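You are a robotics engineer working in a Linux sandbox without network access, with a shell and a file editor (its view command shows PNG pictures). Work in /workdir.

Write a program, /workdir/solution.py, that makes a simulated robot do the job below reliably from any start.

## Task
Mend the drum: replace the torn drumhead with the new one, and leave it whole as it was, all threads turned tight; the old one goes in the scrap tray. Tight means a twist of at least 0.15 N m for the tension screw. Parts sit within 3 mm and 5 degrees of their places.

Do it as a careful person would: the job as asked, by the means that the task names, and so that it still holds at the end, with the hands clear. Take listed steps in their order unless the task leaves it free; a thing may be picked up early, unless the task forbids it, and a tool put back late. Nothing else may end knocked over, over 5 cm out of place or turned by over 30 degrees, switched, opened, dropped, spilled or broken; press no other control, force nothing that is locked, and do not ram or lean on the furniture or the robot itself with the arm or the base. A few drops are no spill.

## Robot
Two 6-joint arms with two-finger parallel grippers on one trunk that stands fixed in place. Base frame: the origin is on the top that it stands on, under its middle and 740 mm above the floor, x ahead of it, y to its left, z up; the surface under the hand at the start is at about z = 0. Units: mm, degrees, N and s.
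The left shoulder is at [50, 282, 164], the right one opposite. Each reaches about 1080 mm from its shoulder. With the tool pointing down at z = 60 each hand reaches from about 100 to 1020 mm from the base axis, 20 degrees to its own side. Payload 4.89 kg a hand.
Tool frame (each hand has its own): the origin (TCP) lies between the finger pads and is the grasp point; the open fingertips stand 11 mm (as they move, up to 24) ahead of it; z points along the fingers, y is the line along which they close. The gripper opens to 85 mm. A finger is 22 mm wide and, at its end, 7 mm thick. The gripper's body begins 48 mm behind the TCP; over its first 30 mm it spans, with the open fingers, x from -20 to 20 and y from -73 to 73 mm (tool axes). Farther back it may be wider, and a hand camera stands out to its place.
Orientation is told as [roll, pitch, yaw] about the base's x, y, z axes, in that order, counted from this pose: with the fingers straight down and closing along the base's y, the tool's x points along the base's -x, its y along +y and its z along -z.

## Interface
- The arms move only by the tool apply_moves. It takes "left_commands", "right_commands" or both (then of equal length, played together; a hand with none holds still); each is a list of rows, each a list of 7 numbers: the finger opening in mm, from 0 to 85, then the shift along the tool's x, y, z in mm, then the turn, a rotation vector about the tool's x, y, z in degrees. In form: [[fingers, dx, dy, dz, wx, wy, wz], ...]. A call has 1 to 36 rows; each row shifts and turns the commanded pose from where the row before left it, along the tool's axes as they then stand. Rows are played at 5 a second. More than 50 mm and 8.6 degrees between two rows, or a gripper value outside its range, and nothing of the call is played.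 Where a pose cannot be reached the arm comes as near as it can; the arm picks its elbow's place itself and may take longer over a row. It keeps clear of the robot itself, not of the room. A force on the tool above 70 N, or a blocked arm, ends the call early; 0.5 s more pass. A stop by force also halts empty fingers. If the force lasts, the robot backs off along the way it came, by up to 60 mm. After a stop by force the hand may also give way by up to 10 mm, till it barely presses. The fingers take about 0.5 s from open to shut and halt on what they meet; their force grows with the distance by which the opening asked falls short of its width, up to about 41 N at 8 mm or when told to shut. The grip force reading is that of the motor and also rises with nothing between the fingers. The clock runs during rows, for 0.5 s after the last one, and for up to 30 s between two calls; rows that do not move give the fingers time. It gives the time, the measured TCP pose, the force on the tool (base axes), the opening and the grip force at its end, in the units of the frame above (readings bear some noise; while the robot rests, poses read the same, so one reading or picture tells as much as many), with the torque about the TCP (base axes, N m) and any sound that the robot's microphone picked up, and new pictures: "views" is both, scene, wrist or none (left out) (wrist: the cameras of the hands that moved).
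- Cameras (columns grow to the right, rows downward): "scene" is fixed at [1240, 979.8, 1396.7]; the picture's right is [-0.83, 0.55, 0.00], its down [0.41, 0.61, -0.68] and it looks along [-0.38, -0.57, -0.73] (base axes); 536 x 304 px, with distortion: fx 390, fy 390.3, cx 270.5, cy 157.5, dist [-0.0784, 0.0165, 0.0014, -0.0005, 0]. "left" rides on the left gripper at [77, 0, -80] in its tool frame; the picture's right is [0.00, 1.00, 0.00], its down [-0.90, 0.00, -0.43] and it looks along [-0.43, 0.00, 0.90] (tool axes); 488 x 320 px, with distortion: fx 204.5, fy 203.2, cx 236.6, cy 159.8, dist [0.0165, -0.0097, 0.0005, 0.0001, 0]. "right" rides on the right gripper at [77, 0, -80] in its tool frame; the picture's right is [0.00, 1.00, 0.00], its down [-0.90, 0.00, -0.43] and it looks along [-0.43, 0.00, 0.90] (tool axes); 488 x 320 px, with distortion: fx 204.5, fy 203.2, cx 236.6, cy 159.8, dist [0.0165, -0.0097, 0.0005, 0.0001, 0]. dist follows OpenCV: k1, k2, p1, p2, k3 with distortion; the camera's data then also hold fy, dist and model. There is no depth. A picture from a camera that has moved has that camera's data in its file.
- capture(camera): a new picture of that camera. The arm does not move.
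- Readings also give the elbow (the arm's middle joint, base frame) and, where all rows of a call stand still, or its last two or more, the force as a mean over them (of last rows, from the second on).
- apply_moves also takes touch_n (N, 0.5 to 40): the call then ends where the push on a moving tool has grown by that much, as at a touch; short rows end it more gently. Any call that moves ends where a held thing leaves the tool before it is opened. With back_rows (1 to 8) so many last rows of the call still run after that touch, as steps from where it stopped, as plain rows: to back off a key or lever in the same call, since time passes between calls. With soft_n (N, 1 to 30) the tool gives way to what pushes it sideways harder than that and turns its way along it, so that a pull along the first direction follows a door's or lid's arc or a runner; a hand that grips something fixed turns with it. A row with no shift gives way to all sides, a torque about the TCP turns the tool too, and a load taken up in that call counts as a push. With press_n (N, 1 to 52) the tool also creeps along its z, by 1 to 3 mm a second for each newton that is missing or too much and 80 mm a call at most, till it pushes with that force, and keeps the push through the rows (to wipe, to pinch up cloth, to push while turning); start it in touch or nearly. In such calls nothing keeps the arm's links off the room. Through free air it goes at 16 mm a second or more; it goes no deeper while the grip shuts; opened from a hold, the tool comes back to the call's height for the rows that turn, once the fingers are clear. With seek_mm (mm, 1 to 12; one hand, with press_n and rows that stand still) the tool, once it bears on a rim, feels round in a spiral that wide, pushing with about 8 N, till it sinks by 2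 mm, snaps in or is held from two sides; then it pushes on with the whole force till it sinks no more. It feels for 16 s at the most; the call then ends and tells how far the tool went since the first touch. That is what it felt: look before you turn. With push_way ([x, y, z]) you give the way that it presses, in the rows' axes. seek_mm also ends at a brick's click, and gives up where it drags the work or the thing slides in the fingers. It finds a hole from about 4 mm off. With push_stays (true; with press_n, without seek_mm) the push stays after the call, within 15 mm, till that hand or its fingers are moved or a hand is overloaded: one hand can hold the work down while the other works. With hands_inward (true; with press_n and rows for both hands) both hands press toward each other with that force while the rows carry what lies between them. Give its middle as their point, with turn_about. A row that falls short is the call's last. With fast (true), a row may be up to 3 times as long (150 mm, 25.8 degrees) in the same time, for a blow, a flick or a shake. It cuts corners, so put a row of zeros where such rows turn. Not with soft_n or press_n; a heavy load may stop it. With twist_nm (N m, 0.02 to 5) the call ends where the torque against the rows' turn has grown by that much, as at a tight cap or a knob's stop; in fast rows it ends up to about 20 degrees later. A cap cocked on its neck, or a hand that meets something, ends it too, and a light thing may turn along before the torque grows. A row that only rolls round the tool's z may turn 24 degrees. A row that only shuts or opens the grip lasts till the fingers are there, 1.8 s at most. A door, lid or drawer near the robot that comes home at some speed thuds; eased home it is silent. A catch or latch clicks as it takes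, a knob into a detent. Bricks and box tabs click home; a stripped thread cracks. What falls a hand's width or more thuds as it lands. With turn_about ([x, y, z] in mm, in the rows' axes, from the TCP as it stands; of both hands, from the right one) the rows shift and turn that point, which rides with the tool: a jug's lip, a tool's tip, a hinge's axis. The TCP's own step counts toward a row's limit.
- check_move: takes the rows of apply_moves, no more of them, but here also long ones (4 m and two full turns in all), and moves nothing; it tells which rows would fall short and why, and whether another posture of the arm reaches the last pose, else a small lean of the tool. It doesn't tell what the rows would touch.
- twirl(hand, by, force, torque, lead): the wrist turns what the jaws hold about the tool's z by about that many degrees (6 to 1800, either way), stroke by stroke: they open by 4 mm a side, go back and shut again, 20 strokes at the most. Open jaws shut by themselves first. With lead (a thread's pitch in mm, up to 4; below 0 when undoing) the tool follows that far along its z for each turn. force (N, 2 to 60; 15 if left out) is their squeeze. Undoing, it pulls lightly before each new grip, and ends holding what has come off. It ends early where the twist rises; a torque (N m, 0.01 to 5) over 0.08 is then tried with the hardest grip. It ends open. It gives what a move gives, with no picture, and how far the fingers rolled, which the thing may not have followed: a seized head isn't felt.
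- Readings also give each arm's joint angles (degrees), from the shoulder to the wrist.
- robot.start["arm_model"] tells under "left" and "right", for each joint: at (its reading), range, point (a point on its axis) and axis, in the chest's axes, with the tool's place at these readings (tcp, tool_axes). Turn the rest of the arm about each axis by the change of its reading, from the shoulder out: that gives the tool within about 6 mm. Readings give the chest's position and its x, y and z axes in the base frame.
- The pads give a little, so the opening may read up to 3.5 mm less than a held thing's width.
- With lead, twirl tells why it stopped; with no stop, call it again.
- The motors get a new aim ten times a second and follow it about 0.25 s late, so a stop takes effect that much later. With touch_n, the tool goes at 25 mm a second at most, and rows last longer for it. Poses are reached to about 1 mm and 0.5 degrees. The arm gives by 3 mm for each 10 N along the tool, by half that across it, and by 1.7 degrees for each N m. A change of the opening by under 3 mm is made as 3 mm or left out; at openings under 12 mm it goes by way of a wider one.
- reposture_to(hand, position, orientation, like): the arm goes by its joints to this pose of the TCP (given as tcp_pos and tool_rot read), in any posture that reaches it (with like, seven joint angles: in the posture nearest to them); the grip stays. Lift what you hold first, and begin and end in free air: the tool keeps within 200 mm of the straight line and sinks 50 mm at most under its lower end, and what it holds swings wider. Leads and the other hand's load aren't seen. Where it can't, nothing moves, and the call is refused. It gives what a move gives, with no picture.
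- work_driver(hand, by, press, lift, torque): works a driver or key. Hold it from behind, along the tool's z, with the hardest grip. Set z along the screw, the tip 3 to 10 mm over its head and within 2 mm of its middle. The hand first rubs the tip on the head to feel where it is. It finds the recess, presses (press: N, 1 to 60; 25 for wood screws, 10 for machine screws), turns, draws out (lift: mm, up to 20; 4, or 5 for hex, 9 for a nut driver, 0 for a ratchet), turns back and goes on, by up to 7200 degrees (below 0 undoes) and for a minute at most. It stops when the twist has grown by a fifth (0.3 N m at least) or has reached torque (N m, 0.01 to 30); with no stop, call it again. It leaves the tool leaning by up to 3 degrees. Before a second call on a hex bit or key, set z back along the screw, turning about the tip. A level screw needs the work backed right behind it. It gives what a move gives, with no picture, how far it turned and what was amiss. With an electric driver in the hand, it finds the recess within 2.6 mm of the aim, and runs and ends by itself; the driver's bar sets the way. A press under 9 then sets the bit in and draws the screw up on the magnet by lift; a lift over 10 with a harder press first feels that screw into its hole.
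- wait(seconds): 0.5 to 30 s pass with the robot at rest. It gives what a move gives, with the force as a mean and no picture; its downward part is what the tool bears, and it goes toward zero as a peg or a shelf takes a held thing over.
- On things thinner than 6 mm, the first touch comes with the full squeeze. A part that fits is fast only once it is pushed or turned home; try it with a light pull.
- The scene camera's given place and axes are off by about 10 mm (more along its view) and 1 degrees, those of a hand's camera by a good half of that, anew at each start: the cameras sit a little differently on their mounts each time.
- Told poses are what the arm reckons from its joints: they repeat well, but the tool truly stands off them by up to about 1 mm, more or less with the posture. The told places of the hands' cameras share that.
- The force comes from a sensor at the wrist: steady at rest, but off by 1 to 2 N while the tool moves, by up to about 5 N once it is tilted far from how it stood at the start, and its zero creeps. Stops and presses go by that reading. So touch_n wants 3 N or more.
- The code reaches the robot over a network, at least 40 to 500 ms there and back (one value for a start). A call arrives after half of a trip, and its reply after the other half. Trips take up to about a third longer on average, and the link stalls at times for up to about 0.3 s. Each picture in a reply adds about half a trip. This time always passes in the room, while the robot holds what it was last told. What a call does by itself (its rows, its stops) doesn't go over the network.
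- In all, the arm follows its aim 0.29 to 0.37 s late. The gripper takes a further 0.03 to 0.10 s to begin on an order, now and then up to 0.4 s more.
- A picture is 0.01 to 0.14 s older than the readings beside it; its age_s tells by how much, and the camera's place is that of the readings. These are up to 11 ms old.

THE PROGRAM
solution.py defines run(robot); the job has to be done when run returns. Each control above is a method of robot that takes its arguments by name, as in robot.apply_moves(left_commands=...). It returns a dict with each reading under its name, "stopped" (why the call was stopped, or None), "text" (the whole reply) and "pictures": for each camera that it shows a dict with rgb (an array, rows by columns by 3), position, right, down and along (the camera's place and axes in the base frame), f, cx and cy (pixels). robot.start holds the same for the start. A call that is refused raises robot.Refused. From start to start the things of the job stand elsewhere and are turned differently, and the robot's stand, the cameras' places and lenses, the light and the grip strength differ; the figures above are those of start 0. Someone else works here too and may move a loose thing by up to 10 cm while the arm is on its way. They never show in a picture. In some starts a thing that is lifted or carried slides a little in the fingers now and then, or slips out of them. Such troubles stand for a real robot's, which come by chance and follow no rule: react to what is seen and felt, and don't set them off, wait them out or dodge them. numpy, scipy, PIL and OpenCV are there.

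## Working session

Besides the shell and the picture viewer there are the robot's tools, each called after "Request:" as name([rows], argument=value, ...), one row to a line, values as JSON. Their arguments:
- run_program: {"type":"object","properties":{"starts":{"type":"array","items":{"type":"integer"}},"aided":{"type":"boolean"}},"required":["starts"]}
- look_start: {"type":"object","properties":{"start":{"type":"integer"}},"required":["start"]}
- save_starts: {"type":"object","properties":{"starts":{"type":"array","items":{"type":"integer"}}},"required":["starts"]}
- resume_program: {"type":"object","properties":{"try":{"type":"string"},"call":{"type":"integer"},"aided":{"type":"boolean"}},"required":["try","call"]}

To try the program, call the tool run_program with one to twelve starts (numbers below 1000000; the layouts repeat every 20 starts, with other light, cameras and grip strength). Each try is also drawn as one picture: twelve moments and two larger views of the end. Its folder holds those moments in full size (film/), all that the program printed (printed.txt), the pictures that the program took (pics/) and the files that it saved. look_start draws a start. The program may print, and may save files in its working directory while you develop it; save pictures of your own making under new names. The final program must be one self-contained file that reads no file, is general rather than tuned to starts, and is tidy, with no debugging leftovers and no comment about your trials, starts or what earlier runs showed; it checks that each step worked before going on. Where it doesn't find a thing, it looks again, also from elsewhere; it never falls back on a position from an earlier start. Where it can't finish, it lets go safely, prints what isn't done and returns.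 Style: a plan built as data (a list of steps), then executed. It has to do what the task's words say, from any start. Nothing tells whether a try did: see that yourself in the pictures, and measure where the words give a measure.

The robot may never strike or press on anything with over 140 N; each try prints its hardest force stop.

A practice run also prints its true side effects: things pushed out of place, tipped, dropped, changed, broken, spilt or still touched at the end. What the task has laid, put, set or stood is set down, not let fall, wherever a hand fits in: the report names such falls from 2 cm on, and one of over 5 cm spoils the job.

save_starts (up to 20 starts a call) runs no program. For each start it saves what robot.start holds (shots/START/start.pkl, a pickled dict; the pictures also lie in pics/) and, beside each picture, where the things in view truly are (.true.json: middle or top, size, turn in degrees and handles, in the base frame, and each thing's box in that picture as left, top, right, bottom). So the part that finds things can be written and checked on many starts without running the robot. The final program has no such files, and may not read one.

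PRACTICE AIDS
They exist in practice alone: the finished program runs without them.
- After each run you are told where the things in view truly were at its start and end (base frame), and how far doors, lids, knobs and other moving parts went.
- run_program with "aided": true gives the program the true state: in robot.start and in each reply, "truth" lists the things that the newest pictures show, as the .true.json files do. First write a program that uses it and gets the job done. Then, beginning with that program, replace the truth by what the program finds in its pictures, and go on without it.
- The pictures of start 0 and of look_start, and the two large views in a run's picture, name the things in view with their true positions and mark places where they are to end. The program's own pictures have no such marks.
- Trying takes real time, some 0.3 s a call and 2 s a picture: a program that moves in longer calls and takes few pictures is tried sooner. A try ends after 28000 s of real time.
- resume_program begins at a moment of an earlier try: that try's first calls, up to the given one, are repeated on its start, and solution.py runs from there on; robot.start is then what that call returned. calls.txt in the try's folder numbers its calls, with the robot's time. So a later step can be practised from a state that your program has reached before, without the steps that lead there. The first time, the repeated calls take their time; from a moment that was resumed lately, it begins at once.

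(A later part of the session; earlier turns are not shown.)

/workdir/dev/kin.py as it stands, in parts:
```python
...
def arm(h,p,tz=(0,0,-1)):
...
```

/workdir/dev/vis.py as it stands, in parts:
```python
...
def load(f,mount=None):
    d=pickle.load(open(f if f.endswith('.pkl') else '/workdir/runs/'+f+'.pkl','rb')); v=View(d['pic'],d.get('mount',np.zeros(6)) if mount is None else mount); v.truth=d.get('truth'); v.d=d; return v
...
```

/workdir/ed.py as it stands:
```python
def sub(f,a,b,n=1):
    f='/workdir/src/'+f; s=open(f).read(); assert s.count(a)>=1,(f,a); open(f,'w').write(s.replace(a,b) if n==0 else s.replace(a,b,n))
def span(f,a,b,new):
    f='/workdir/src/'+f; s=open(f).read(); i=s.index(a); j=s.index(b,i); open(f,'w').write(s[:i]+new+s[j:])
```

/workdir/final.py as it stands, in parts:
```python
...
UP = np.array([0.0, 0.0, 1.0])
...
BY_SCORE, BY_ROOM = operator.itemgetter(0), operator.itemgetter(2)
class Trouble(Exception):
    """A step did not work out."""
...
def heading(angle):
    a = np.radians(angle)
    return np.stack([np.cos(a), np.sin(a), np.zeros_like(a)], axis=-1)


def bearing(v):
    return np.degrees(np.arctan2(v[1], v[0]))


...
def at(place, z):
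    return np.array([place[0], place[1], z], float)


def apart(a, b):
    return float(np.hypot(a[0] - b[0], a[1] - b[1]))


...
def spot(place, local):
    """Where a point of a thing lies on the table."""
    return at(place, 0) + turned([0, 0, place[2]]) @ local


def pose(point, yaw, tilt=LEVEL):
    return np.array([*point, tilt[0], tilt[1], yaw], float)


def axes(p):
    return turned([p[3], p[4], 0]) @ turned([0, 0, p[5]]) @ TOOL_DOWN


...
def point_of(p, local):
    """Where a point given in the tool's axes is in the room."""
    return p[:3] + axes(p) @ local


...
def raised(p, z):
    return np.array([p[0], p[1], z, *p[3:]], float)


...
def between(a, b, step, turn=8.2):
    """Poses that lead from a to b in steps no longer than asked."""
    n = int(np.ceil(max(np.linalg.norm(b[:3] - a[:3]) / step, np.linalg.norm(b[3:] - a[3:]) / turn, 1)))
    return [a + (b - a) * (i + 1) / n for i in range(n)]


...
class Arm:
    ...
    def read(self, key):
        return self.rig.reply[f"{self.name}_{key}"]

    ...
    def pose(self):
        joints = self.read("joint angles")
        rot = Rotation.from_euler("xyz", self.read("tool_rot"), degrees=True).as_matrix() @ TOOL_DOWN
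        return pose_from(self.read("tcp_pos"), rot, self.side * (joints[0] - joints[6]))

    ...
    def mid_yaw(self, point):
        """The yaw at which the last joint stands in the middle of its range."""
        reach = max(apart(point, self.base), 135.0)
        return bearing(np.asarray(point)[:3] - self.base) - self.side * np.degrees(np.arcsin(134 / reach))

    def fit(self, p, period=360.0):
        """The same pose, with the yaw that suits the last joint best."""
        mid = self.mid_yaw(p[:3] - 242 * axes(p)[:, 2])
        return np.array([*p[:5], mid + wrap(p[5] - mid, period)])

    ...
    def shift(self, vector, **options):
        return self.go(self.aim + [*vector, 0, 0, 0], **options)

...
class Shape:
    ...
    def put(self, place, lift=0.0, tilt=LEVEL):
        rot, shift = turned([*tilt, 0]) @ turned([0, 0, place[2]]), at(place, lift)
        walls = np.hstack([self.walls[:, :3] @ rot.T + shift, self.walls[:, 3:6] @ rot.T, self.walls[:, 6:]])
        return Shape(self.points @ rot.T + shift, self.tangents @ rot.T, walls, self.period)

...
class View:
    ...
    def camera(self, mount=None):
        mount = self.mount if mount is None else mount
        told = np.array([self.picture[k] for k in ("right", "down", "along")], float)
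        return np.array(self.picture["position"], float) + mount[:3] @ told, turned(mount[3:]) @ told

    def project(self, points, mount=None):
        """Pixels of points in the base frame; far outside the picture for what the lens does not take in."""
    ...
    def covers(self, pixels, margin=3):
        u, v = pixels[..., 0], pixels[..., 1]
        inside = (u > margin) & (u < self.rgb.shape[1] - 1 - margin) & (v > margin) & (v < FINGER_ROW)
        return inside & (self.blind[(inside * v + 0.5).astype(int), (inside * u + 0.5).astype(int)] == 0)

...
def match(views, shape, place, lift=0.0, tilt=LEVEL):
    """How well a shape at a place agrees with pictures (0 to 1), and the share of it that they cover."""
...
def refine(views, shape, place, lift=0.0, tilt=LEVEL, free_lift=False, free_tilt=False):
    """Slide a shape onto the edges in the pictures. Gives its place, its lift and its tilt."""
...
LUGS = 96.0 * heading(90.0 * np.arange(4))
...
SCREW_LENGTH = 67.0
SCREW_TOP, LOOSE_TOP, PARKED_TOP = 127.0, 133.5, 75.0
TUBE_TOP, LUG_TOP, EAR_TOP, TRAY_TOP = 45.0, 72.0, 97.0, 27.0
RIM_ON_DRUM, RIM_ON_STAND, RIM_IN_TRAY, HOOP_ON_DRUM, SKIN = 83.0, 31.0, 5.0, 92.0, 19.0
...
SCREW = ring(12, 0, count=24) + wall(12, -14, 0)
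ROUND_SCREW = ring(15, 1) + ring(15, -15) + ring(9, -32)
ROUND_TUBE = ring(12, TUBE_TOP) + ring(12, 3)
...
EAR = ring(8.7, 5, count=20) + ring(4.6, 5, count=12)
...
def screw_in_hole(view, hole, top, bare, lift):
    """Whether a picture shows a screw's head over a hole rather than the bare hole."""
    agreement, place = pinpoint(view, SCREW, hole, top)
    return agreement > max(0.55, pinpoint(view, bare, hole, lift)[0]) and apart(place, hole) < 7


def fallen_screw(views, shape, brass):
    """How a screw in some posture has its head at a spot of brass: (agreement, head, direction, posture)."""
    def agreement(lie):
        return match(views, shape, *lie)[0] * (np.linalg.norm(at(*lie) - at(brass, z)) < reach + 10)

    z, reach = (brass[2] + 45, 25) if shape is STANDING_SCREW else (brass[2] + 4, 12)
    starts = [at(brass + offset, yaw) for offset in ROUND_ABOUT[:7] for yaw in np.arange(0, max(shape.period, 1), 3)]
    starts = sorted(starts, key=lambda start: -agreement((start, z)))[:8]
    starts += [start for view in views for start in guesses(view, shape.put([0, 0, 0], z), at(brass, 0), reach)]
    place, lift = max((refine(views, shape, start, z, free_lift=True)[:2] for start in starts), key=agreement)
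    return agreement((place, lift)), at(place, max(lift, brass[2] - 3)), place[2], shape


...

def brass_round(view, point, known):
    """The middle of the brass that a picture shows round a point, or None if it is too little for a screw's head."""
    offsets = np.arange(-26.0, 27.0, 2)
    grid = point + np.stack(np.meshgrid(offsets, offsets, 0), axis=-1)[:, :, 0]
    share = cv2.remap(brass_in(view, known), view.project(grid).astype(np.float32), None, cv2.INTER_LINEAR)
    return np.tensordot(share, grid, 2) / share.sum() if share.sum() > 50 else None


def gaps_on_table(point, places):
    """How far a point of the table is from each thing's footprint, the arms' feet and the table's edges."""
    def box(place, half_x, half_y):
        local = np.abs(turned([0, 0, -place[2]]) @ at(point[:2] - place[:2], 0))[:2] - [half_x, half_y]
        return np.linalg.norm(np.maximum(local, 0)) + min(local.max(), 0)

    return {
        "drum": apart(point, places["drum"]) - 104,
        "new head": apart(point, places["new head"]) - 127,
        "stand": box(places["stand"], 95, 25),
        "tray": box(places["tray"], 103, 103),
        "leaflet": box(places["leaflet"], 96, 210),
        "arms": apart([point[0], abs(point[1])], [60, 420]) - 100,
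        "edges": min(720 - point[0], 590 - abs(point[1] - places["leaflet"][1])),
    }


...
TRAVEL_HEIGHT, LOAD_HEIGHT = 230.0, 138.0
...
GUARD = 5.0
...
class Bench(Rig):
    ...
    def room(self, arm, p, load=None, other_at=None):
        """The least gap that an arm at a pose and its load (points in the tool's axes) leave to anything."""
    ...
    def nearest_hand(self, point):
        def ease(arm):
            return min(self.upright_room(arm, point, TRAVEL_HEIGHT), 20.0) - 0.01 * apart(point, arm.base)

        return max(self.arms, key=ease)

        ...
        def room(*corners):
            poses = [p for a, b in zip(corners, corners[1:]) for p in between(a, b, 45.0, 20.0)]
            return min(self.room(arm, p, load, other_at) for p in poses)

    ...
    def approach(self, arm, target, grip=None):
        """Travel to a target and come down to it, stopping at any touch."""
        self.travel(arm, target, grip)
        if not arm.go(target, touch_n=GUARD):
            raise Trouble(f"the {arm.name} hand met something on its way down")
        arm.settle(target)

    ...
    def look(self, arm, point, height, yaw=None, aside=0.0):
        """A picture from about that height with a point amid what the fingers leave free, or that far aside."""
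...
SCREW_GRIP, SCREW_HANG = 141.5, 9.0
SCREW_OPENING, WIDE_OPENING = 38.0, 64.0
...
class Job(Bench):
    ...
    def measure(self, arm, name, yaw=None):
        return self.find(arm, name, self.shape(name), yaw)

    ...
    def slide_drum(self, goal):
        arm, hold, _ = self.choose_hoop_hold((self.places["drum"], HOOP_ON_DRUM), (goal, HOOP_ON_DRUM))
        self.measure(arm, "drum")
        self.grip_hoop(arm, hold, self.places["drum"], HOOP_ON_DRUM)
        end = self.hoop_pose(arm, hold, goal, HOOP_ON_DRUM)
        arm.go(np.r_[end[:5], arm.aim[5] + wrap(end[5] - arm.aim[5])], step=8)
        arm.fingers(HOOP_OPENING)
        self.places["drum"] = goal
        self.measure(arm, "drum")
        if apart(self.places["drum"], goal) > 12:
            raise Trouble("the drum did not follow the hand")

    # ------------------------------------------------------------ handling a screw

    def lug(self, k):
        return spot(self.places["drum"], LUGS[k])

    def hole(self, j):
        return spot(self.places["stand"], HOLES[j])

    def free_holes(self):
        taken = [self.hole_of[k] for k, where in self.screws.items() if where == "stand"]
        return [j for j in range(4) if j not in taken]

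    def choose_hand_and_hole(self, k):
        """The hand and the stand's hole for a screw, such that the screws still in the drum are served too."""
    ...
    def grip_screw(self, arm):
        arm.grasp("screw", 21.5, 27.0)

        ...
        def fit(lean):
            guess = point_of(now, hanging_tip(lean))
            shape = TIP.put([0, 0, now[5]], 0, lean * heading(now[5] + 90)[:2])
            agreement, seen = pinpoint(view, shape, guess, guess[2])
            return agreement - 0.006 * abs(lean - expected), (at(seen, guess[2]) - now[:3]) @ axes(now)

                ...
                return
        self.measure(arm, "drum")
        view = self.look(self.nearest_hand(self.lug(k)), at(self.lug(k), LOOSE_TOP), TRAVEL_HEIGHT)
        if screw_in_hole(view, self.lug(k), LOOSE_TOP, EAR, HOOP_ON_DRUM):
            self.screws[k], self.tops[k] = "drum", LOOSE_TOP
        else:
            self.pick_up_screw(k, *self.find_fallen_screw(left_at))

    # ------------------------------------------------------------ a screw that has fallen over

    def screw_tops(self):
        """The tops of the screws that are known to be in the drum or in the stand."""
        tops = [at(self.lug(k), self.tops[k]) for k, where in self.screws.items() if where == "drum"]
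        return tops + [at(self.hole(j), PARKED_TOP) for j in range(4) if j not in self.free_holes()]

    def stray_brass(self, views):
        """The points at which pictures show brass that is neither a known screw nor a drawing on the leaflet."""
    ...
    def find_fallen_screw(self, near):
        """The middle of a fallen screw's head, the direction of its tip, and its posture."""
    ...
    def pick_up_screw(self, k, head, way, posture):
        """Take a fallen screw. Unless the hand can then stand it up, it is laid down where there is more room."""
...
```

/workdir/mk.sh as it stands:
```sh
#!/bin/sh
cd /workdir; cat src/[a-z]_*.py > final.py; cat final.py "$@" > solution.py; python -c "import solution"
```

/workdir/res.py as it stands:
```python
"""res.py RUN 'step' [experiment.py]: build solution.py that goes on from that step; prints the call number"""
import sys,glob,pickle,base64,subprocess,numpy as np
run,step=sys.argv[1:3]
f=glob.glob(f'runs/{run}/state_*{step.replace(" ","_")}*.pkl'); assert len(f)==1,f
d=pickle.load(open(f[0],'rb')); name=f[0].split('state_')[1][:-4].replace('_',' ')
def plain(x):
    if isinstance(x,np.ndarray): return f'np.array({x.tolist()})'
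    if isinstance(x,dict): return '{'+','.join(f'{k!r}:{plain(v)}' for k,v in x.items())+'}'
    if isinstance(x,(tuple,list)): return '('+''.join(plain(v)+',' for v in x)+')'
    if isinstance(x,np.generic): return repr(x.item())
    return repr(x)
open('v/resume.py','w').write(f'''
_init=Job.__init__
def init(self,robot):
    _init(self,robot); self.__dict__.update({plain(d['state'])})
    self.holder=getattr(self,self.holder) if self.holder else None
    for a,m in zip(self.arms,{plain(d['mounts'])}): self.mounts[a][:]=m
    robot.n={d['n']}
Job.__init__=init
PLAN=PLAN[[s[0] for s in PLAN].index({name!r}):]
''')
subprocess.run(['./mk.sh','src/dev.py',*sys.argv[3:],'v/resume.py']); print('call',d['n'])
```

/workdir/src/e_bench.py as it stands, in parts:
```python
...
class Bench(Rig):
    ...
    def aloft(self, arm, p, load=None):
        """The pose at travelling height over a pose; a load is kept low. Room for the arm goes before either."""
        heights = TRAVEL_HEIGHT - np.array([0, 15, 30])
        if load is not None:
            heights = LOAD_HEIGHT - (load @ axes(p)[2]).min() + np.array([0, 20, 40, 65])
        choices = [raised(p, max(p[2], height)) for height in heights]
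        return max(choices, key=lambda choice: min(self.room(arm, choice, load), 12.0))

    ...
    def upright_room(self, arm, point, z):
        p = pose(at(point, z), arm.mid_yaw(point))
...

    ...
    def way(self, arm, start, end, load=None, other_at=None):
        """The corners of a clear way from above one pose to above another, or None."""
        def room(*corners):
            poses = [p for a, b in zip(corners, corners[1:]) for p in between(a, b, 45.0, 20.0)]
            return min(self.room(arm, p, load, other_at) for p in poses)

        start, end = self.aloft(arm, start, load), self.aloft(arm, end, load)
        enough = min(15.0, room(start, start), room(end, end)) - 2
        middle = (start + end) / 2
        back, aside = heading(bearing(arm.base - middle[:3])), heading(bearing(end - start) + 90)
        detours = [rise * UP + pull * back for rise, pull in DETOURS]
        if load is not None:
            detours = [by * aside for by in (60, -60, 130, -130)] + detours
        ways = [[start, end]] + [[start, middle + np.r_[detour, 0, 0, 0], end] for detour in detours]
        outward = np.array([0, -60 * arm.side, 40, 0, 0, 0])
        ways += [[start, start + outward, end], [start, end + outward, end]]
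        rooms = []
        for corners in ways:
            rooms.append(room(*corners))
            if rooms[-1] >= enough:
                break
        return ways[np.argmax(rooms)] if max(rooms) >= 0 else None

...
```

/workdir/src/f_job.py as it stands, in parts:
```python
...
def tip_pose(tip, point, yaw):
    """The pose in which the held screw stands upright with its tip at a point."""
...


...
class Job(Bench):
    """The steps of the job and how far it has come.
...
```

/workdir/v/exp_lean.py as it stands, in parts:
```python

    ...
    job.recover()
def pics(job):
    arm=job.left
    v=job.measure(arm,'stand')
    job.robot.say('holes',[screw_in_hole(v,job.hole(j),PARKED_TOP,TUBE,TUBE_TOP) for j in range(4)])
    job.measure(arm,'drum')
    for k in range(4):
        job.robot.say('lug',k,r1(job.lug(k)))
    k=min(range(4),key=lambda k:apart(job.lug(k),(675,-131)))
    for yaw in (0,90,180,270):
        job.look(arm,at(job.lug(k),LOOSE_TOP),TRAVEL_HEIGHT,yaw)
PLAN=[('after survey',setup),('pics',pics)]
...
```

```bash
cd /workdir; cat > /tmp/e2.py <<'EOF'
from ed import *
span('d_shapes.py','def brass_round(','def gaps_on_table(','')
sub('d_shapes.py','def fallen_screw(views,','''def lean_in_ear(views, ear):
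    """How well pictures agree with a screw that hangs aslant in an ear of the hoop, and its tilt."""
    tilts = [tilt for tilt in itertools.product(np.arange(-36.0, 37, 3), repeat=2) if np.hypot(*tilt) < 38]
    tilts.sort(key=lambda tilt: match(views, HUNG_SCREW, ear, EAR_TOP, tilt))
    lies = [refine(views, HUNG_SCREW, ear, EAR_TOP, tilt) for tilt in tilts[-4:]]
    return max(((match(views, HUNG_SCREW, *lie)[0], lie[2]) for lie in lies), key=BY_SCORE)


def fallen_screw(views,''')
sub('d_shapes.py','ROUND_SCREW = ','HUNG_SCREW = SCREW.put([0, 0, 0], SCREW_LENGTH / 2)\nROUND_SCREW = ')
span('f_job.py','''        self.measure(arm, "drum")
        view = self.look(self.nearest_hand(self.lug(k))''','    # ------------------------------------------------------------ a screw that has fallen over','''        self.measure(arm, "drum")
        top = at(self.lug(k), LOOSE_TOP)
        views = [self.look(arm, top, TRAVEL_HEIGHT, arm.mid_yaw(top) + turn) for turn in (60, -60)]
        agreement, tilt = lean_in_ear(views, self.lug(k))
        if screw_in_hole(views[-1], self.lug(k), LOOSE_TOP, EAR, HOOP_ON_DRUM):
            self.screws[k], self.tops[k] = "drum", LOOSE_TOP
        elif agreement > 0.5:
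            self.take_from_ear(arm, k, tilt)
        else:
            self.pick_up_screw(k, *self.find_fallen_screw(left_at))

    def take_from_ear(self, arm, k, tilt):
        """Grip a screw that hangs aslant in its ear, the fingers closing along its lean, and draw it out."""
        ear, ear_in_hand = at(self.lug(k), EAR_TOP), (SCREW_HANG + SCREW_LENGTH / 2) * UP
        leaning = [pose(ear, bearing(tilt), share * tilt) for share in (1, 0.7, 0.4)]
        poses = [arm.fit(np.r_[point_of(p, -ear_in_hand), p[3:]], 180) for p in leaning]
        self.approach(arm, max(poses, key=lambda p: min(self.room(arm, p), 3.0)), SCREW_OPENING + 12)
        self.grip_screw(arm)
        self.screws[k], self.tip = "hand", None
        if not arm.shift(-45 * axes(arm.aim)[:, 2], touch_n=GUARD):
            raise Trouble("the screw catches in the hoop")

''')
EOF
PYTHONPATH=$PYTHONPATH:dev:. python /tmp/e2.py; ./mk.sh; awk 'length>120' final.py
cat > dev/u10.py <<'EOF'
from vis import *
def work(f):
    v=load(f); st=v.d['state']; out=[]
    if st['hoop']!='drum' or not v.truth or not v.d['step'].startswith(('put in','take out')) or 'hand' in st['screws'].values(): return out
    hoop=[t for t in v.truth if t['name']=='drum hoop' and 'centre' in t]
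    if not hoop: return out
    pl=np.array([*hoop[0]['centre'][:2],hoop[0]['yaw']+45.]); cam=v.camera()[0]
    screws=[np.array(t['centre']) for t in v.truth if t['name']=='tension screw' and 'centre' in t]
    for l in LUGS:
        q=at(spot(pl,l),122)
        if apart(cam,q)>140 or cam[2]>380 or not v.covers(v.project(q+26*heading(np.arange(0,360,45)))).all(): continue
        a,t=lean_in_ear([v],at(q,0))
        out.append((f[14:],any(apart(s,q)<8 and s[2]>80 for s in screws),a,np.hypot(*t)))
    return out
if __name__=='__main__':
    fs=sorted(glob.glob('/workdir/runs/04[345]_*/v0*.pkl'))[::4]
    with ProcessPoolExecutor(2) as ex: R=sum(ex.map(work,fs,chunksize=10),[])
    for p in(True,False):
        A=np.array([r[2:4] for r in R if r[1]==p]); print(p,len(A),np.percentile(A[:,0],[0,2,10,50,90,98,100]),np.percentile(A[:,1],[50,90,100]))
EOF
cd dev; time timeout 550 python u10.py
```

```text
True 3 [0.78 0.79 0.81 0.93 0.96 0.97 0.97] [3. 3. 3.]
False 4 [0.23 0.24 0.24 0.26 0.29 0.29 0.29] [23.08 30.62 30.89]
real	0m5.221s
user	0m7.012s
sys	0m1.390s
```

```bash
cd /workdir; ls runs/*/v0*.pkl | wc -l; ls runs/*/v0*.pkl | cut -d/ -f2 | cut -c1-3 | uniq -c | tr '\n' ' '; cd dev; sed -i "s#04\[345\]_\*/v0\*.pkl'))\[::4\]#04[0-9]_*/v0*.pkl'))#; s/apart(cam,q)>140/apart(cam,q)>200/" u10.py; time timeout 550 python u10.py
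```

```text
7627
    136 018      19 020      14 021      22 022     337 023     550 024      14 025      33 026       6 027      51 028     133 029     379 030       9 031     777 032     110 033     331 034     273 035     702 036     135 037      37 038     768 039      80 040      98 041      53 042     804 043     803 044     805 045       4 046      12 047      67 051      35 052      24 056       6 058 True 31 [0.54 0.63 0.75 0.85 0.94 0.97 0.97] [3.   6.71 6.71]
False 32 [0.22 0.22 0.24 0.3  0.37 0.41 0.41] [30.52 37.02 37.95]
real	0m28.125s
user	0m40.400s
sys	0m6.467s
```

```bash
cd /workdir; python - <<'EOF'
s=open('v/exp_lean.py').read()
s=s[:s.index('def pics')]+"PLAN=[('after survey',setup)]+PLAN[[s[0] for s in PLAN].index('put in screw 1'):]\n"
open('v/exp_lean2.py','w').write(s)
EOF
python res.py 056_start608 'after survey' v/exp_lean2.py
```

```text
call 24
```

Request:
resume_program(try="053_start608", call=335, aided=true)

```text
start 608: the program ran to its end; ended at 1880 s after 469 calls; force stops 0; side effects: none; picture: runs/059_start608/film.png
truly, at the start (base frame, mm): small drum middle [585.0, -147.0, 50.0], turned 133.0 degrees; new drumhead middle [409.0, -390.0, 40.0], turned 88.0 degrees; drum hoop middle [585.0, -147.0, 102.0], turned 133.0 degrees; tension screw middle [489.0, -144.0, 94.0], turned 133.0 degrees; tension screw middle [581.0, -243.0, 94.0], turned 133.0 degrees; tension screw middle [681.0, -151.0, 94.0], turned 133.0 degrees; tension screw middle [588.0, -52.0, 94.0], turned 133.0 degrees; torn drumhead middle [585.0, -147.0, 92.0], turned 133.0 degrees; scrap tray top [457.0, 214.0, 5.0], turned 107.0 degrees; screw stand middle [560.0, 13.0, 23.0], turned 91.0 degrees; scrap tray middle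 [457.0, 214.0, 14.0], turned 107.0 degrees; drumhead stand middle [409.0, -390.0, 24.0], turned 88.0 degrees; drum leaflet middle [205.0, -152.0, 133.0], turned 90.0 degrees
truly, at the end (base frame, mm): small drum middle [583.0, -160.0, 50.0], turned 115.0 degrees; new drumhead middle [582.0, -160.0, 92.0], turned 115.0 degrees; drum hoop middle [583.0, -160.0, 102.0], turned -155.0 degrees; tension screw middle [493.0, -128.0, 94.0], turned -133.0 degrees; tension screw middle [674.0, -192.0, 94.0], turned -160.0 degrees; tension screw middle [615.0, -70.0, 94.0], turned 148.0 degrees; tension screw middle [551.0, -251.0, 94.0], turned -160.0 degrees; torn drumhead middle [458.0, 216.0, 14.0], turned 133.0 degrees; scrap tray top [457.0, 214.0, 5.0], turned 107.0 degrees; drum leaflet middle [206.0, -152.0, 133.0], turned 90.0 degrees; drumhead stand middle [409.0, -390.0, 24.0], turned 88.0 degrees; scrap tray middle [457.0, 214.0, 14.0], turned 107.0 degrees
put in screw 1: the screw catches in the hoop
put in screw 4: the left arm has no clear way
The drum is mended.
time 1880.0 calls 493 cpu 67
```

```bash
cd /workdir; sed -n 20,62p runs/059_start608/log.txt | cut -c1-260 | sed 's/\[(.*hoop/ hoop/' ; grep -n -B14 -A12 'no clear way' runs/059_start608/log.txt | cut -c1-200
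```

```text
   pin 32 0.25 [673.9, -130.0] off [0.8, 0.7]
#37 t=863.4 l [664.8, -108.2, 230.0] [-35.1, -0.1, 19.7] F [0.5, -0.8, 0.5] T [0.16, -0.02, -0.02] o 49.9 0.1 
#38 t=868.1 l [664.8, -108.1, 132.2] [-35.1, -0.1, 20.2] F [0.8, -0.2, 1.2] T [0.1, 0.04, -0.06] o 49.9 0.0 {'touch_n': 5.0}
#39 t=869.6 l [664.8, -108.1, 132.5] [-34.9, -0.2, 20.2] F [0.28, -0.65, 3.03] T [0.32, 0.01, -0.02] o 25.5 48.3 
#40 t=872.3 l [657.3, -87.1, 163.1] [-35.0, 0.2, 19.9] F [-0.3, -0.4, -0.8] T [0.2, -0.02, -0.02] o 25.3 48.8 {'touch_n': 5.0} stopped in row 1 (left hand): TOUCH
!! TROUBLE Trouble('the screw catches in the hoop')
#41 t=874.0 l [656.7, -88.0, 170.0] [-35.4, 0.2, 19.9] F [-0.9, -1.4, -0.6] T [0.2, 0.13, -0.08] o 25.3 47.7 {'touch_n': 4} stopped in row 5 (left hand): TOUCH
#42 t=875.5 l [657.9, -87.4, 170.0] [-35.4, 0.2, 19.9] F [0.74, -0.7, 0.82] T [0.18, 0.07, -0.09] o 39.2 0.0 
#43 t=876.8 l [658.5, -86.3, 200.2] [-34.8, -0.2, 19.9] F [0.4, -0.7, 0.5] T [0.14, -0.04, -0.04] o 39.2 0.1 
#44 t=877.8 r [339.8, -288.5, 399.0] [0.3, -0.3, 0.0] F [-0.33, -0.16, -0.44] T [0.07, -0.03, -0.01] o 22.0 0.1 
#45 t=881.8 l [561.4, -22.5, 230.2] [0.0, 0.3, -89.1] F [0.5, 0.3, -0.8] T [0.0, 0.05, 0.02] o 39.2 0.2 
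#46 view v0046l  hoop', [582.0, -161.0, 102.0], 169.0, 0), ('crew', [537.0, 12.0, 41.0], 6.0, 2), ('crew', [633.0, 13.0, 41.0], -45.0, 2), ('crew', [663.0, -107.0, 94.0], 18
   fit 150 0.79 1.0 [560.8, 12.9, 1.0] was [560.7, 12.8, 0.9]
   pin 24 0.56 [495.1, 13.6] off [4.3, 2.0]
   pin 32 0.89 [488.3, 12.0] off [-2.5, 0.4]
#47 t=885.8 l [583.0, -194.8, 283.6] [0.1, 0.3, -88.9] F [1.0, 0.4, -0.2] T [-0.09, 0.13, 0.0] o 39.2 0.0 
#48 view v0048l  hoop', [582.0, -161.0, 102.0], 169.0, 0), ('crew', [537.0, 12.0, 41.0], 6.0, 2), ('crew', [633.0, 13.0, 41.0], -45.0, 2), ('crew', [663.0, -107.0, 94.0], 18
   fit 150 0.71 1.0 [582.6, -160.3, 34.1] was [582.2, -161.6, 18.8]
#49 t=890.8 l [702.2, -84.0, 230.4] [0.0, 0.0, 28.6] F [0.8, 0.2, -0.7] T [-0.03, 0.07, 0.01] o 39.2 0.0 
#50 view v0050l  hoop', [582.0, -161.0, 102.0], 169.0, 0), ('crew', [537.0, 12.0, 41.0], 6.0, 2), ('crew', [633.0, 13.0, 41.0], -45.0, 2), ('crew', [663.0, -107.0, 94.0], 18
#51 t=895.1 l [660.9, -152.9, 230.0] [0.0, -0.1, -91.5] F [1.1, 0.6, -0.1] T [-0.09, 0.12, 0.0] o 39.2 0.1 
#52 view v0052l  hoop', [582.0, -161.0, 102.0], 169.0, 0), ('crew', [537.0, 12.0, 41.0], 6.0, 2), ('crew', [633.0, 13.0, 41.0], -45.0, 2), ('crew', [663.0, -107.0, 94.0], 18
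   pin 24 0.94 [662.8, -104.6] off [0.7, 1.8]
   pin 32 0.29 [667.1, -106.1] off [5.0, 0.3]
#53 t=898.8 l [581.6, -191.4, 313.1] [0.2, 0.0, -91.4] F [1.2, 0.7, -0.7] T [-0.07, 0.13, 0.01] o 39.2 0.0 
#54 view v0054l  hoop', [582.0, -161.0, 102.0], 169.0, 0), ('crew', [537.0, 12.0, 41.0], 6.0, 2), ('crew', [633.0, 13.0, 41.0], -45.0, 2), ('crew', [663.0, -107.0, 94.0], 18
   fit 150 0.79 1.0 [582.6, -160.7, 34.3] was [582.6, -160.3, 34.1]
   pin 24 0.95 [661.3, -106.4] off [-0.6, 0.2]
#55 t=903.8 l [661.5, -106.7, 230.3] [0.0, -0.2, 168.5] F [0.7, 0.8, -0.8] T [-0.12, 0.05, 0.01] o 39.2 0.0 
#56 t=908.2 l [661.5, -106.5, 141.5] [0.0, -0.2, 168.6] F [0.4, 0.3, -0.9] T [-0.01, 0.01, 0.03] o 39.2 0.1 {'touch_n': 5.0}
#57 t=909.7 l [661.5, -106.5, 141.8] [0.0, -0.2, 168.6] F [0.34, 0.47, -0.07] T [-0.05, 0.03, 0.04] o 24.4 47.5 
#58 t=911.3 l [661.4, -106.7, 144.5] [0.0, -0.2, 168.6] F [0.83, 0.73, -0.97] T [-0.1, 0.07, 0.02] o 24.4 48.0 
#59 t=914.0 l [661.4, -106.7, 189.5] [0.0, -0.1, 168.6] F [0.7, 0.3, -1.6] T [-0.04, 0.06, 0.0] o 24.4 48.0 {'touch_n': 5.0}
#60 t=917.7 l [561.3, -22.0, 229.3] [0.0, 0.3, -89.2] F [1.1, 0.5, -1.4] T [-0.02, 0.13, 0.02] o 24.4 48.1 
#61 view v0061l  hoop', [582.0, -161.0, 102.0], 169.0, 0), ('crew', [537.0, 12.0, 41.0], 6.0, 2), ('crew', [633.0, 13.0, 41.0], -45.0, 2), ('crew', [561.0, -21.0, 181.0], -7
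   fit 150 0.79 1.0 [560.7, 12.8, 1.0] was [560.8, 12.9, 1.0]
#62 t=920.2 l [490.8, 11.1, 229.7] [0.2, -0.3, -89.1] F [1.4, 0.6, -1.4] T [-0.07, 0.16, 0.0] o 24.4 47.2 
#63 t=924.9 l [490.7, 11.2, 135.0] [0.2, -0.3, -89.1] F [0.7, 0.9, -1.3] T [-0.12, 0.05, 0.03] o 24.4 47.5 {'touch_n': 5.0}
#64 t=927.8 l [490.3, 11.2, 122.1] [0.2, -0.3, -89.1] F [0.7, 0.4, -1.2] T [-0.05, 0.09, -0.01] o 24.4 47.9 {'touch_n': 3.5} stopped in row 11 (left hand): TOUCH
#65 t=928.9 l [491.4, 11.7, 126.0] [0.2, -0.3, -89.1] F [0.3, 0.5, -1.9] T [-0.07, 0.01, 0.0] o 24.4 47.7 
#66 t=929.9 l [492.1, 11.8, 126.5] [-0.1, 0.2, -89.1] F [1.2, 0.9, -1.5] T [-0.12, 0.12, 0.01] o 24.4 48.2 
#67 t=931.0 l [493.0, 11.5, 125.8] [-0.1, 0.2, -89.1] F [1.2, 1.1, -1.0] T [-0.14, 0.14, -0.01] o 24.4 48.4 
#68 t=932.5 l [492.0, 11.0, 123.6] [-0.2, 0.1, -89.1] F [0.5, 0.2, -0.6] T [-0.13, 0.22, 0.02] o 24.4 47.4 {'touch_n': 3.5} stopped in row 4 (left hand): TOUCH
298-   pin 25 0.98 [582.9, -181.6] off [0.8, -0.8]
299-#236 t=1310.9 l [591.6, -179.4, 230.5] [-0.1, -0.1, -64.4] F [0.7, 0.5, -1.1] T [-0.08, 0.04, -0.02] o 24.0 48.2 
300-#237 view v0237l [('drum', [582.0, -162.0, 50.0], 118.0, 0), ('new', [581.0, -162.0, 92.0], 118.0, 0), ('hoop', [583.0, -162.0, 102.0], -152.0, 0), ('crew', [491.0, -133.0, 99.0], -155.0, 0), ('cr
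301-   pin 25 0.93 [593.3, -179.2] off [1.7, 0.4]
302-   pin 25 0.94 [593.1, -179.2] off [-2.0, 7.9]
303-   pin 25 0.92 [592.8, -178.5] off [4.9, -6.4]
304-   pin 25 0.42 [597.6, -186.7] off [-1.0, 7.8]
305-   pin 25 0.84 [592.2, -177.3] off [7.8, -12.7]
306-   pin 25 0.93 [593.3, -179.2] off [1.7, 0.4]
307-   TIP ([-0.6, 1.2, 76.0], 0)
308-#238 t=1314.3 l [596.3, -189.6, 312.2] [-0.1, -0.1, -64.4] F [0.9, 0.2, -1.5] T [-0.03, 0.11, 0.0] o 24.0 47.0 
309-#239 view v0239l [('drum', [582.0, -162.0, 50.0], 118.0, 0), ('new', [581.0, -162.0, 92.0], 118.0, 0), ('hoop', [583.0, -162.0, 102.0], -152.0, 0), ('crew', [491.0, -133.0, 99.0], -155.0, 0), ('cr
310-   fit 150 0.79 1.0 [582.7, -161.6, 72.5] was [582.6, -161.2, 72.6]
311-   fit 8 0.9 1.0 [582.3, -161.2, 72.4] was [582.1, -162.2, 73.3]
312:!! TROUBLE Trouble('the left arm has no clear way')
313-#240 t=1316.0 l [596.3, -189.6, 311.9] [-0.1, -0.1, -64.4] F [0.77, 0.52, -0.74] T [-0.07, 0.07, 0.01] o 24.0 47.0 {'touch_n': 4}
314-#241 t=1317.1 r [339.6, -288.1, 399.2] [0.2, -0.2, -0.2] F [-0.58, -0.11, -0.58] T [0.0, -0.11, -0.01] o 38.5 0.1 
315-#242 t=1319.2 l [563.3, -16.3, 230.1] [-0.1, 0.1, -89.7] F [1.4, 0.1, -0.6] T [0.01, 0.13, 0.02] o 24.0 48.0 
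316-#243 view v0243l [('drum', [582.0, -162.0, 50.0], 118.0, 0), ('new', [581.0, -162.0, 92.0], 118.0, 0), ('hoop', [583.0, -162.0, 102.0], -152.0, 0), ('crew', [491.0, -133.0, 99.0], -155.0, 0), ('cr
317-   fit 150 0.78 1.0 [560.9, 13.5, 0.2] was [563.1, 13.4, 0.4]
318-#244 t=1321.6 l [630.5, 14.6, 230.2] [0.0, 0.1, -89.8] F [0.6, 0.7, -2.0] T [-0.12, 0.0, 0.0] o 24.0 47.6 
319-#245 t=1326.3 l [630.3, 14.3, 135.4] [0.2, 0.3, -89.8] F [0.3, 0.2, -1.1] T [-0.03, 0.0, -0.01] o 24.0 47.3 {'touch_n': 5.0}
320-#246 t=1327.4 l [629.7, 14.0, 135.0] [0.1, -0.2, -89.8] F [1.2, 0.5, -0.8] T [-0.05, 0.12, 0.0] o 24.0 47.6 
321-#247 t=1335.2 l [629.6, 13.6, 85.3] [0.1, -0.1, -89.8] F [1.3, 0.5, 0.1] T [-0.08, 0.11, 0.01] o 24.0 47.4 {'touch_n': 3.5} stopped in row 36 (left hand): TOUCH
322-#248 t=1336.6 l [629.6, 13.6, 85.2] [0.1, -0.1, -89.8] F [1.26, 0.52, -0.35] T [-0.05, 0.14, 0.0] o 38.1 0.1 
323-#249 t=1338.7 l [561.2, -16.2, 230.5] [0.2, -0.1, -89.8] F [1.2, 1.3, -0.7] T [-0.19, 0.13, 0.0] o 38.1 0.0 
324-#250 view v0250l [('drum', [582.0, -162.0, 50.0], 118.0, 0), ('new', [581.0, -162.0, 92.0], 118.0, 0), ('hoop', [583.0, -162.0, 102.0], -152.0, 0), ('crew', [491.0, -133.0, 99.0], -155.0, 0), ('cr
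```

```bash
cd /workdir; sed -n 324,362p runs/059_start608/log.txt | grep -v pin | cut -c1-170; grep -l 'no clear way' runs/0[345]*/printed.txt; sed -n 1,30p dev/dry.py
```

```text
#250 view v0250l [('drum', [582.0, -162.0, 50.0], 118.0, 0), ('new', [581.0, -162.0, 92.0], 118.0, 0), ('hoop', [583.0, -162.0, 102.0], -152.0, 0), ('crew', [491.0, -133.
   fit 150 0.66 1.0 [559.0, 12.9, 0.0] was [560.9, 13.5, 0.2]
#251 t=1345.5 l [341.4, 328.5, 400.6] [-0.3, 0.2, -0.2] F [0.6, 0.4, -1.3] T [-0.02, 0.04, 0.02] o 38.1 0.1 
#252 t=1348.8 r [558.9, -22.6, 229.8] [0.0, 0.0, -90.1] F [-0.8, -0.5, -0.2] T [0.1, -0.12, 0.01] o 38.5 0.1 
#253 view v0253r [('drum', [582.0, -162.0, 50.0], 118.0, 0), ('new', [581.0, -162.0, 92.0], 118.0, 0), ('hoop', [583.0, -162.0, 102.0], -152.0, 0), ('crew', [491.0, -133.
   fit 150 0.82 1.0 [559.5, 11.2, -0.0] was [559.0, 12.9, 0.0]
#254 t=1351.1 r [628.9, 10.7, 230.0] [0.0, 0.1, -90.1] F [-1.1, -0.3, -0.4] T [0.03, -0.17, 0.0] o 38.5 0.1 
#255 t=1357.8 r [629.7, 10.9, 84.5] [0.1, 0.2, -90.1] F [-0.9, -0.6, -0.1] T [0.08, -0.12, 0.01] o 38.5 0.0 {'touch_n': 5.0}
#256 t=1359.2 r [629.7, 10.9, 84.3] [0.1, 0.2, -90.1] F [-0.69, -0.26, -0.07] T [0.0, -0.1, 0.03] o 24.4 48.1 
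#257 t=1361.1 r [630.0, 11.2, 129.7] [0.1, 0.2, -90.1] F [-0.5, -0.2, -1.2] T [0.01, -0.04, -0.01] o 24.4 47.6 
#258 t=1363.6 r [583.0, -181.8, 230.5] [0.0, -0.1, -90.1] F [-0.5, -0.3, -0.7] T [0.0, -0.04, -0.01] o 24.4 47.8 
#259 view v0259r [('drum', [582.0, -162.0, 50.0], 118.0, 0), ('new', [581.0, -162.0, 92.0], 118.0, 0), ('hoop', [583.0, -162.0, 102.0], -152.0, 0), ('crew', [491.0, -133.
#260 t=1367.2 r [591.7, -180.0, 230.0] [0.0, -0.1, -64.9] F [-1.1, -0.3, -0.9] T [0.02, -0.18, 0.01] o 24.4 47.7 
#261 view v0261r [('drum', [582.0, -162.0, 50.0], 118.0, 0), ('new', [581.0, -162.0, 92.0], 118.0, 0), ('hoop', [583.0, -162.0, 102.0], -152.0, 0), ('crew', [491.0, -133.
   TIP ([1.6, 2.4, 76.0], 0)
#262 t=1370.9 r [595.7, -190.2, 311.9] [0.0, -0.1, -64.9] F [-1.0, -0.2, -1.3] T [0.02, -0.12, -0.01] o 24.4 48.4 
#263 view v0263r [('drum', [582.0, -162.0, 50.0], 118.0, 0), ('new', [581.0, -162.0, 92.0], 118.0, 0), ('hoop', [583.0, -162.0, 102.0], -152.0, 0), ('crew', [491.0, -133.
   fit 150 0.86 1.0 [582.9, -162.7, 72.6] was [582.7, -161.6, 72.5]
   fit 8 0.9 1.0 [582.8, -162.8, 72.5] was [582.3, -163.3, 73.4]
runs/035_start128/printed.txt
runs/038_start143/printed.txt
runs/042_start163/printed.txt
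runs/059_start608/printed.txt
"""dry.py [n variants] [layouts..]: the whole plan with ideal seeing and feeling"""
import vis,sys,types,traceback
from vis import *
G=vis.__dict__
def mixed(s,variant):
    rng=np.random.default_rng(1000*s+variant)
    while True:
        L=np.array(LEAF[rng.integers(20)],float); P={'leaflet':L}
        for n in TN:
            k=int(rng.integers(20)); P[n]=tp(k,n)+[0,L[1]-LEAF[k][1],0]+rng.normal(0,1,3)*[8,12,6]
        P['drum'][0]=min(P['drum'][0],620); P['drum'][2]=rng.uniform(0,90)
        ends=[spot(P['stand'],[x,y,0]) for x in(-95,-50,0,50,95) for y in(-25,25)]
        g=[gaps_on_table(e,P) for e in ends]
        if apart(P['drum'],P['new head'])>207 and min(x['drum'] for x in g)>20 and min(x['tray'] for x in g)>15 and P['new head'][0]>400: return P
def layout(s,variant):
    if variant>=100: return mixed(s,variant)
    rng=np.random.default_rng(1000*s+variant); P={n:tp(s,n) for n in TN}; P['leaflet']=np.array(LEAF[s],float)
    if variant:
        for n in TN: P[n]+=rng.normal(0,1.5,3)*[1,1,.3]
    if variant>1:
        for _ in range(200):
            n=rng.choice(list(TN)); q=P[n]+rng.uniform(30,100)*heading(rng.uniform(0,360))+[0,0,rng.uniform(-15,15)]
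            g=gaps_on_table(q,P); g.pop(n); r={'drum':104,'new head':112,'tray':125,'stand':70}[n]
            if min(g.values())>r+8: P[n]=q; P['moved']=n; break
    return P
class FV:
    def __init__(s,arm): s.p=arm.aim[:3]+axes(arm.aim)@[77,0,-80]; s.picture={'position':s.p}; s.mount=np.zeros(6)
    def camera(s): return s.p,None
def dry(a):
    s,variant=a; P=layout(s,variant); moved=P.pop('moved',''); log=[]; worst={}
```

```bash
cd /workdir; cat > dev/u11.py <<'EOF'
from vis import *
job=Job(Rb); job.places={'drum':np.array([582.7,-161.6,72.5]),'leaflet':np.array([205.9,-152.2,0.2])}
arm=job.left; tip=np.array([-0.6,1.2,76]); lug=job.lug(3)
start=pose([596.3,-189.6,312.2],-64.4); end=tip_pose(tip,at(lug,111),arm.mid_yaw(lug)+160)
print(lug,end,job.upright_room(arm,lug,141.5),job.aloft(arm,end),job.room(arm,end),[job.room(arm,raised(end,z)) for z in(200,215,230)])
print(job.way(arm,start,end))
print([round(job.room(arm,p)) for p in between(start,job.aloft(arm,end),45,20)])
EOF
cd dev; python u11.py; cat > /tmp/e3.py <<'EOF'
from ed import *
sub('e_bench.py','''        outward = np.array([0, -60 * arm.side, 40, 0, 0, 0])
        ways += [[start, start + outward, end], [start, end + outward, end]]
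''','''        outward, low = np.array([0, -60 * arm.side, 40, 0, 0, 0]), min(start[2], end[2])
        ways += [[start, start + outward, end], [start, end + outward, end],
                 [start, raised(start, low), raised(end, low), end]]
''')
sub('f_job.py','for share in (1, 0.7, 0.4)]','for share in (0.65, 0.4)]')
EOF
cd ..; PYTHONPATH=$PYTHONPATH:dev:. python /tmp/e3.py; cd dev; python u11.py; sed -n 30,200p dry.py
```

```text
[ 674.26 -190.47    0.  ] [ 675.59 -190.29  187.      0.     -0.    124.08] -100.0 [ 675.59 -190.29  230.      0.     -0.    124.08] 52.94687500040581 [-100.0, -100.0, -100.0]
None
[83, 78, 74, -100, -100, -100, -100, -100, -100, -100]
[ 674.26 -190.47    0.  ] [ 675.59 -190.29  187.      0.     -0.    124.08] -100.0 [ 675.59 -190.29  230.      0.     -0.    124.08] 52.94687500040581 [-100.0, -100.0, -100.0]
None
[83, 78, 74, -100, -100, -100, -100, -100, -100, -100]
    s,variant=a; P=layout(s,variant); moved=P.pop('moved',''); log=[]; worst={}
    class R: start=Rb.start; Refused=KeyError
    J=Job(R); Arm_pose=Arm.pose; Arm.pose=property(lambda s:s.aim.copy()); step=['']; stats={'n':0}
    def play(self,paths,grips=None,**o):
        n=max(map(len,paths.values())); stats['n']+=1
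        for arm,g in (grips or {}).items():
            if g is not None: arm.grip,arm.least_opening,arm.load=g,0,None
        for i in range(n):
            for arm,ps in paths.items(): arm.aim=np.array(ps[min(i,len(ps)-1)])
            if 'leaflet' in J.places and (i%3==0 or i==n-1):
                B={arm:limbs(arm,arm.aim) for arm in J.arms}
                for arm in paths:
                    r=J.room(arm,arm.aim,arm.load,J.other(arm).aim)
                    if r<worst.get(step[0],(4,))[0]: worst[step[0]]=(round(r),arm.name,np.round(arm.aim).tolist())
        return True
    Rig.play=play; Bench.view=lambda self,arm:FV(arm)
    def find(self,arm,name,shape,yaw=None):
        if name in P and name!='drum': self.places[name]=P[name].copy()
        G['search']=lambda v,sh,near,*a:(1,1,self.places[name].copy()); r=_find(self,arm,name,shape,yaw); G['search']=lambda v,sh,near,*a:(1,1,near); return r
    Bench.find=find
    def survey(self):
        self.together({arm: pose([540, -arm.side * 220, 420], 0) for arm in self.arms}); self.places.update({k:v.copy() for k,v in P.items()})
        G['search']=lambda v,sh,near,*a:(1,1,near)
        for arm in (self.right,self.left): self.tune_camera(arm,[])
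    G.update(refine=lambda v,sh,p,*a,**k:(np.array(p,float),0,(0,0)),match=lambda *a:(1,1),pinpoint=lambda v,sh,n,*a:(1,at(n,0)),clutter=lambda *a:0,calibrate=lambda *a:0,screw_in_hole=lambda v,hole,*a:apart(hole,J.hole(J.hole_of[cur[0]]))<1)
    cur=[0]
    Arm.opening=property(lambda s:24 if 'screw' in step[0] else 4.8); Job.squeeze=lambda *a:8; Job.holds_fast=lambda *a:'put in' in step[0]
    tw=itertools.count(); Arm.twist=property(lambda s:0.2*next(tw)); Job.lower_hoop=lambda self,arm,z:(arm.go(raised(arm.aim,z+35.5)),0)[1]
    def turn(self,arm,k,by,*a,**o): arm.roll(arm.aim[5]+by); self.tops[k]+=3*by/360; return False
    Job.turn=turn; Job.try_thread=lambda *a:True
    res='ok'
    for name,action,*args in PLAN:
        step[0]=name; cur[0]=args[0] if args else 0
        try: (survey if action is Job.survey else action)(J,*args)
        except Trouble as e:
            tb=traceback.extract_tb(e.__traceback__); res=f'FAIL {name}: {e} '+'>'.join(t.name for t in tb[1:])
            t=e.__traceback__
            while t.tb_next: t=t.tb_next
            loc=t.tb_frame.f_locals; res+=' '+str({k:np.round(loc[k]).tolist() for k in('start','end','point') if k in loc}); break
    Arm.pose=Arm_pose
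    return f"{s}.{variant} {moved} {res} {'shift %d'%apart(J.drum_stood,J.drum_goal) if hasattr(J,'drum_goal') else ''} hoop {np.round(J.places.get('hoop',[0,0])[:2]).tolist()} {worst or ''}"
_find=Bench.find
_sd=Job.slide_drum
def sd(self,goal):
    self.__dict__.setdefault('drum_goal',goal); _sd(self,goal)
Job.slide_drum=sd
LX={0:(200,0),1:(201,1),2:(200,0),3:(203,0),4:(198,2),5:(199,1),6:(200,-1),7:(198,-1),8:(205,0),9:(197,-1),10:(200,0),11:(199,-1),12:(197,-1),13:(200,0),14:(197,2),15:(200,0),16:(199,0),17:(207,0),18:(197,-1),19:(199,0)}
LEAF={s:(LX[s][0],LY[s],LX[s][1]) for s in range(20)}
if __name__=='__main__':
    vs=eval(sys.argv[1]); ls=list(map(int,sys.argv[2:])) or range(20)
    with ProcessPoolExecutor(2,max_tasks_per_child=None) as ex:
        for r in ex.map(dry,[(s,v) for v in vs for s in ls]): print(r,flush=True)
```

```bash
cd /workdir; cat > /tmp/e4.py <<'EOF'
from ed import *
sub('e_bench.py','''        outward, low = np.array([0, -60 * arm.side, 40, 0, 0, 0]), min(start[2], end[2])
        ways += [[start, start + outward, end], [start, end + outward, end],
                 [start, raised(start, low), raised(end, low), end]]
''','''        outward = np.array([0, -60 * arm.side, 40, 0, 0, 0])
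        ways += [[start, start + outward, end], [start, end + outward, end]]
''')
EOF
PYTHONPATH=$PYTHONPATH:dev:. python /tmp/e4.py; diff src/e_bench.py v/src_053/e_bench.py; python - <<'EOF'
s=open('v/exp_lean.py').read()
s=s[:s.index('def pics')]+"PLAN=[('after survey',setup),('take out screw 1',Job.take_out_screw,0)]\n"
open('v/exp_lean3.py','w').write(s)
EOF
python res.py 056_start608 'after survey' v/exp_lean3.py
```

```text
call 24
```

Request:
resume_program(try="053_start608", call=335, aided=true)

```text
start 608: the program ran to its end; ended at 916 s after 39 calls; force stops 0; side effects: none; picture: runs/060_start608/film.png
truly, at the start (base frame, mm): small drum middle [585.0, -147.0, 50.0], turned 133.0 degrees; new drumhead middle [409.0, -390.0, 40.0], turned 88.0 degrees; drum hoop middle [585.0, -147.0, 102.0], turned 133.0 degrees; tension screw middle [489.0, -144.0, 94.0], turned 133.0 degrees; tension screw middle [581.0, -243.0, 94.0], turned 133.0 degrees; tension screw middle [681.0, -151.0, 94.0], turned 133.0 degrees; tension screw middle [588.0, -52.0, 94.0], turned 133.0 degrees; torn drumhead middle [585.0, -147.0, 92.0], turned 133.0 degrees; scrap tray top [457.0, 214.0, 5.0], turned 107.0 degrees; screw stand middle [560.0, 13.0, 23.0], turned 91.0 degrees; scrap tray middle [457.0, 214.0, 14.0], turned 107.0 degrees; drumhead stand middle [409.0, -390.0, 24.0], turned 88.0 degrees; drum leaflet middle [205.0, -152.0, 133.0], turned 90.0 degrees
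truly, at the end (base frame, mm): small drum middle [584.0, -162.0, 50.0], turned 117.0 degrees; new drumhead middle [583.0, -162.0, 92.0], turned 108.0 degrees; drum hoop middle [582.0, -162.0, 102.0], turned 154.0 degrees; tension screw middle [537.0, 12.0, 41.0], turned 6.0 degrees; tension screw middle [633.0, 13.0, 41.0], turned -45.0 degrees; tension screw middle [489.0, 11.0, 41.0], turned 67.0 degrees; tension screw middle [585.0, 12.0, 41.0], turned -61.0 degrees; torn drumhead middle [458.0, 216.0, 14.0], turned 133.0 degrees; scrap tray top [457.0, 214.0, 5.0], turned 107.0 degrees; screw stand middle [561.0, 12.0, 23.0], turned 91.0 degrees; scrap tray middle [457.0, 214.0, 14.0], turned 107.0 degrees; drum leaflet middle [206.0, -152.0, 133.0], turned 90.0 degrees; drumhead stand middle [409.0, -390.0, 24.0], turned 88.0 degrees
The drum is mended.
time 916.1 calls 63 cpu 11
```

```bash
cd /workdir; ./mk.sh; awk 'length>120' final.py; mkdir -p v/src_061; cp src/*.py v/src_061/; cp final.py v/solution_061.py; ./mk.sh src/dev.py; df -h /workdir | tail -1
```

```text
/dev/vda        252G  5.5G   76G   7% /
```

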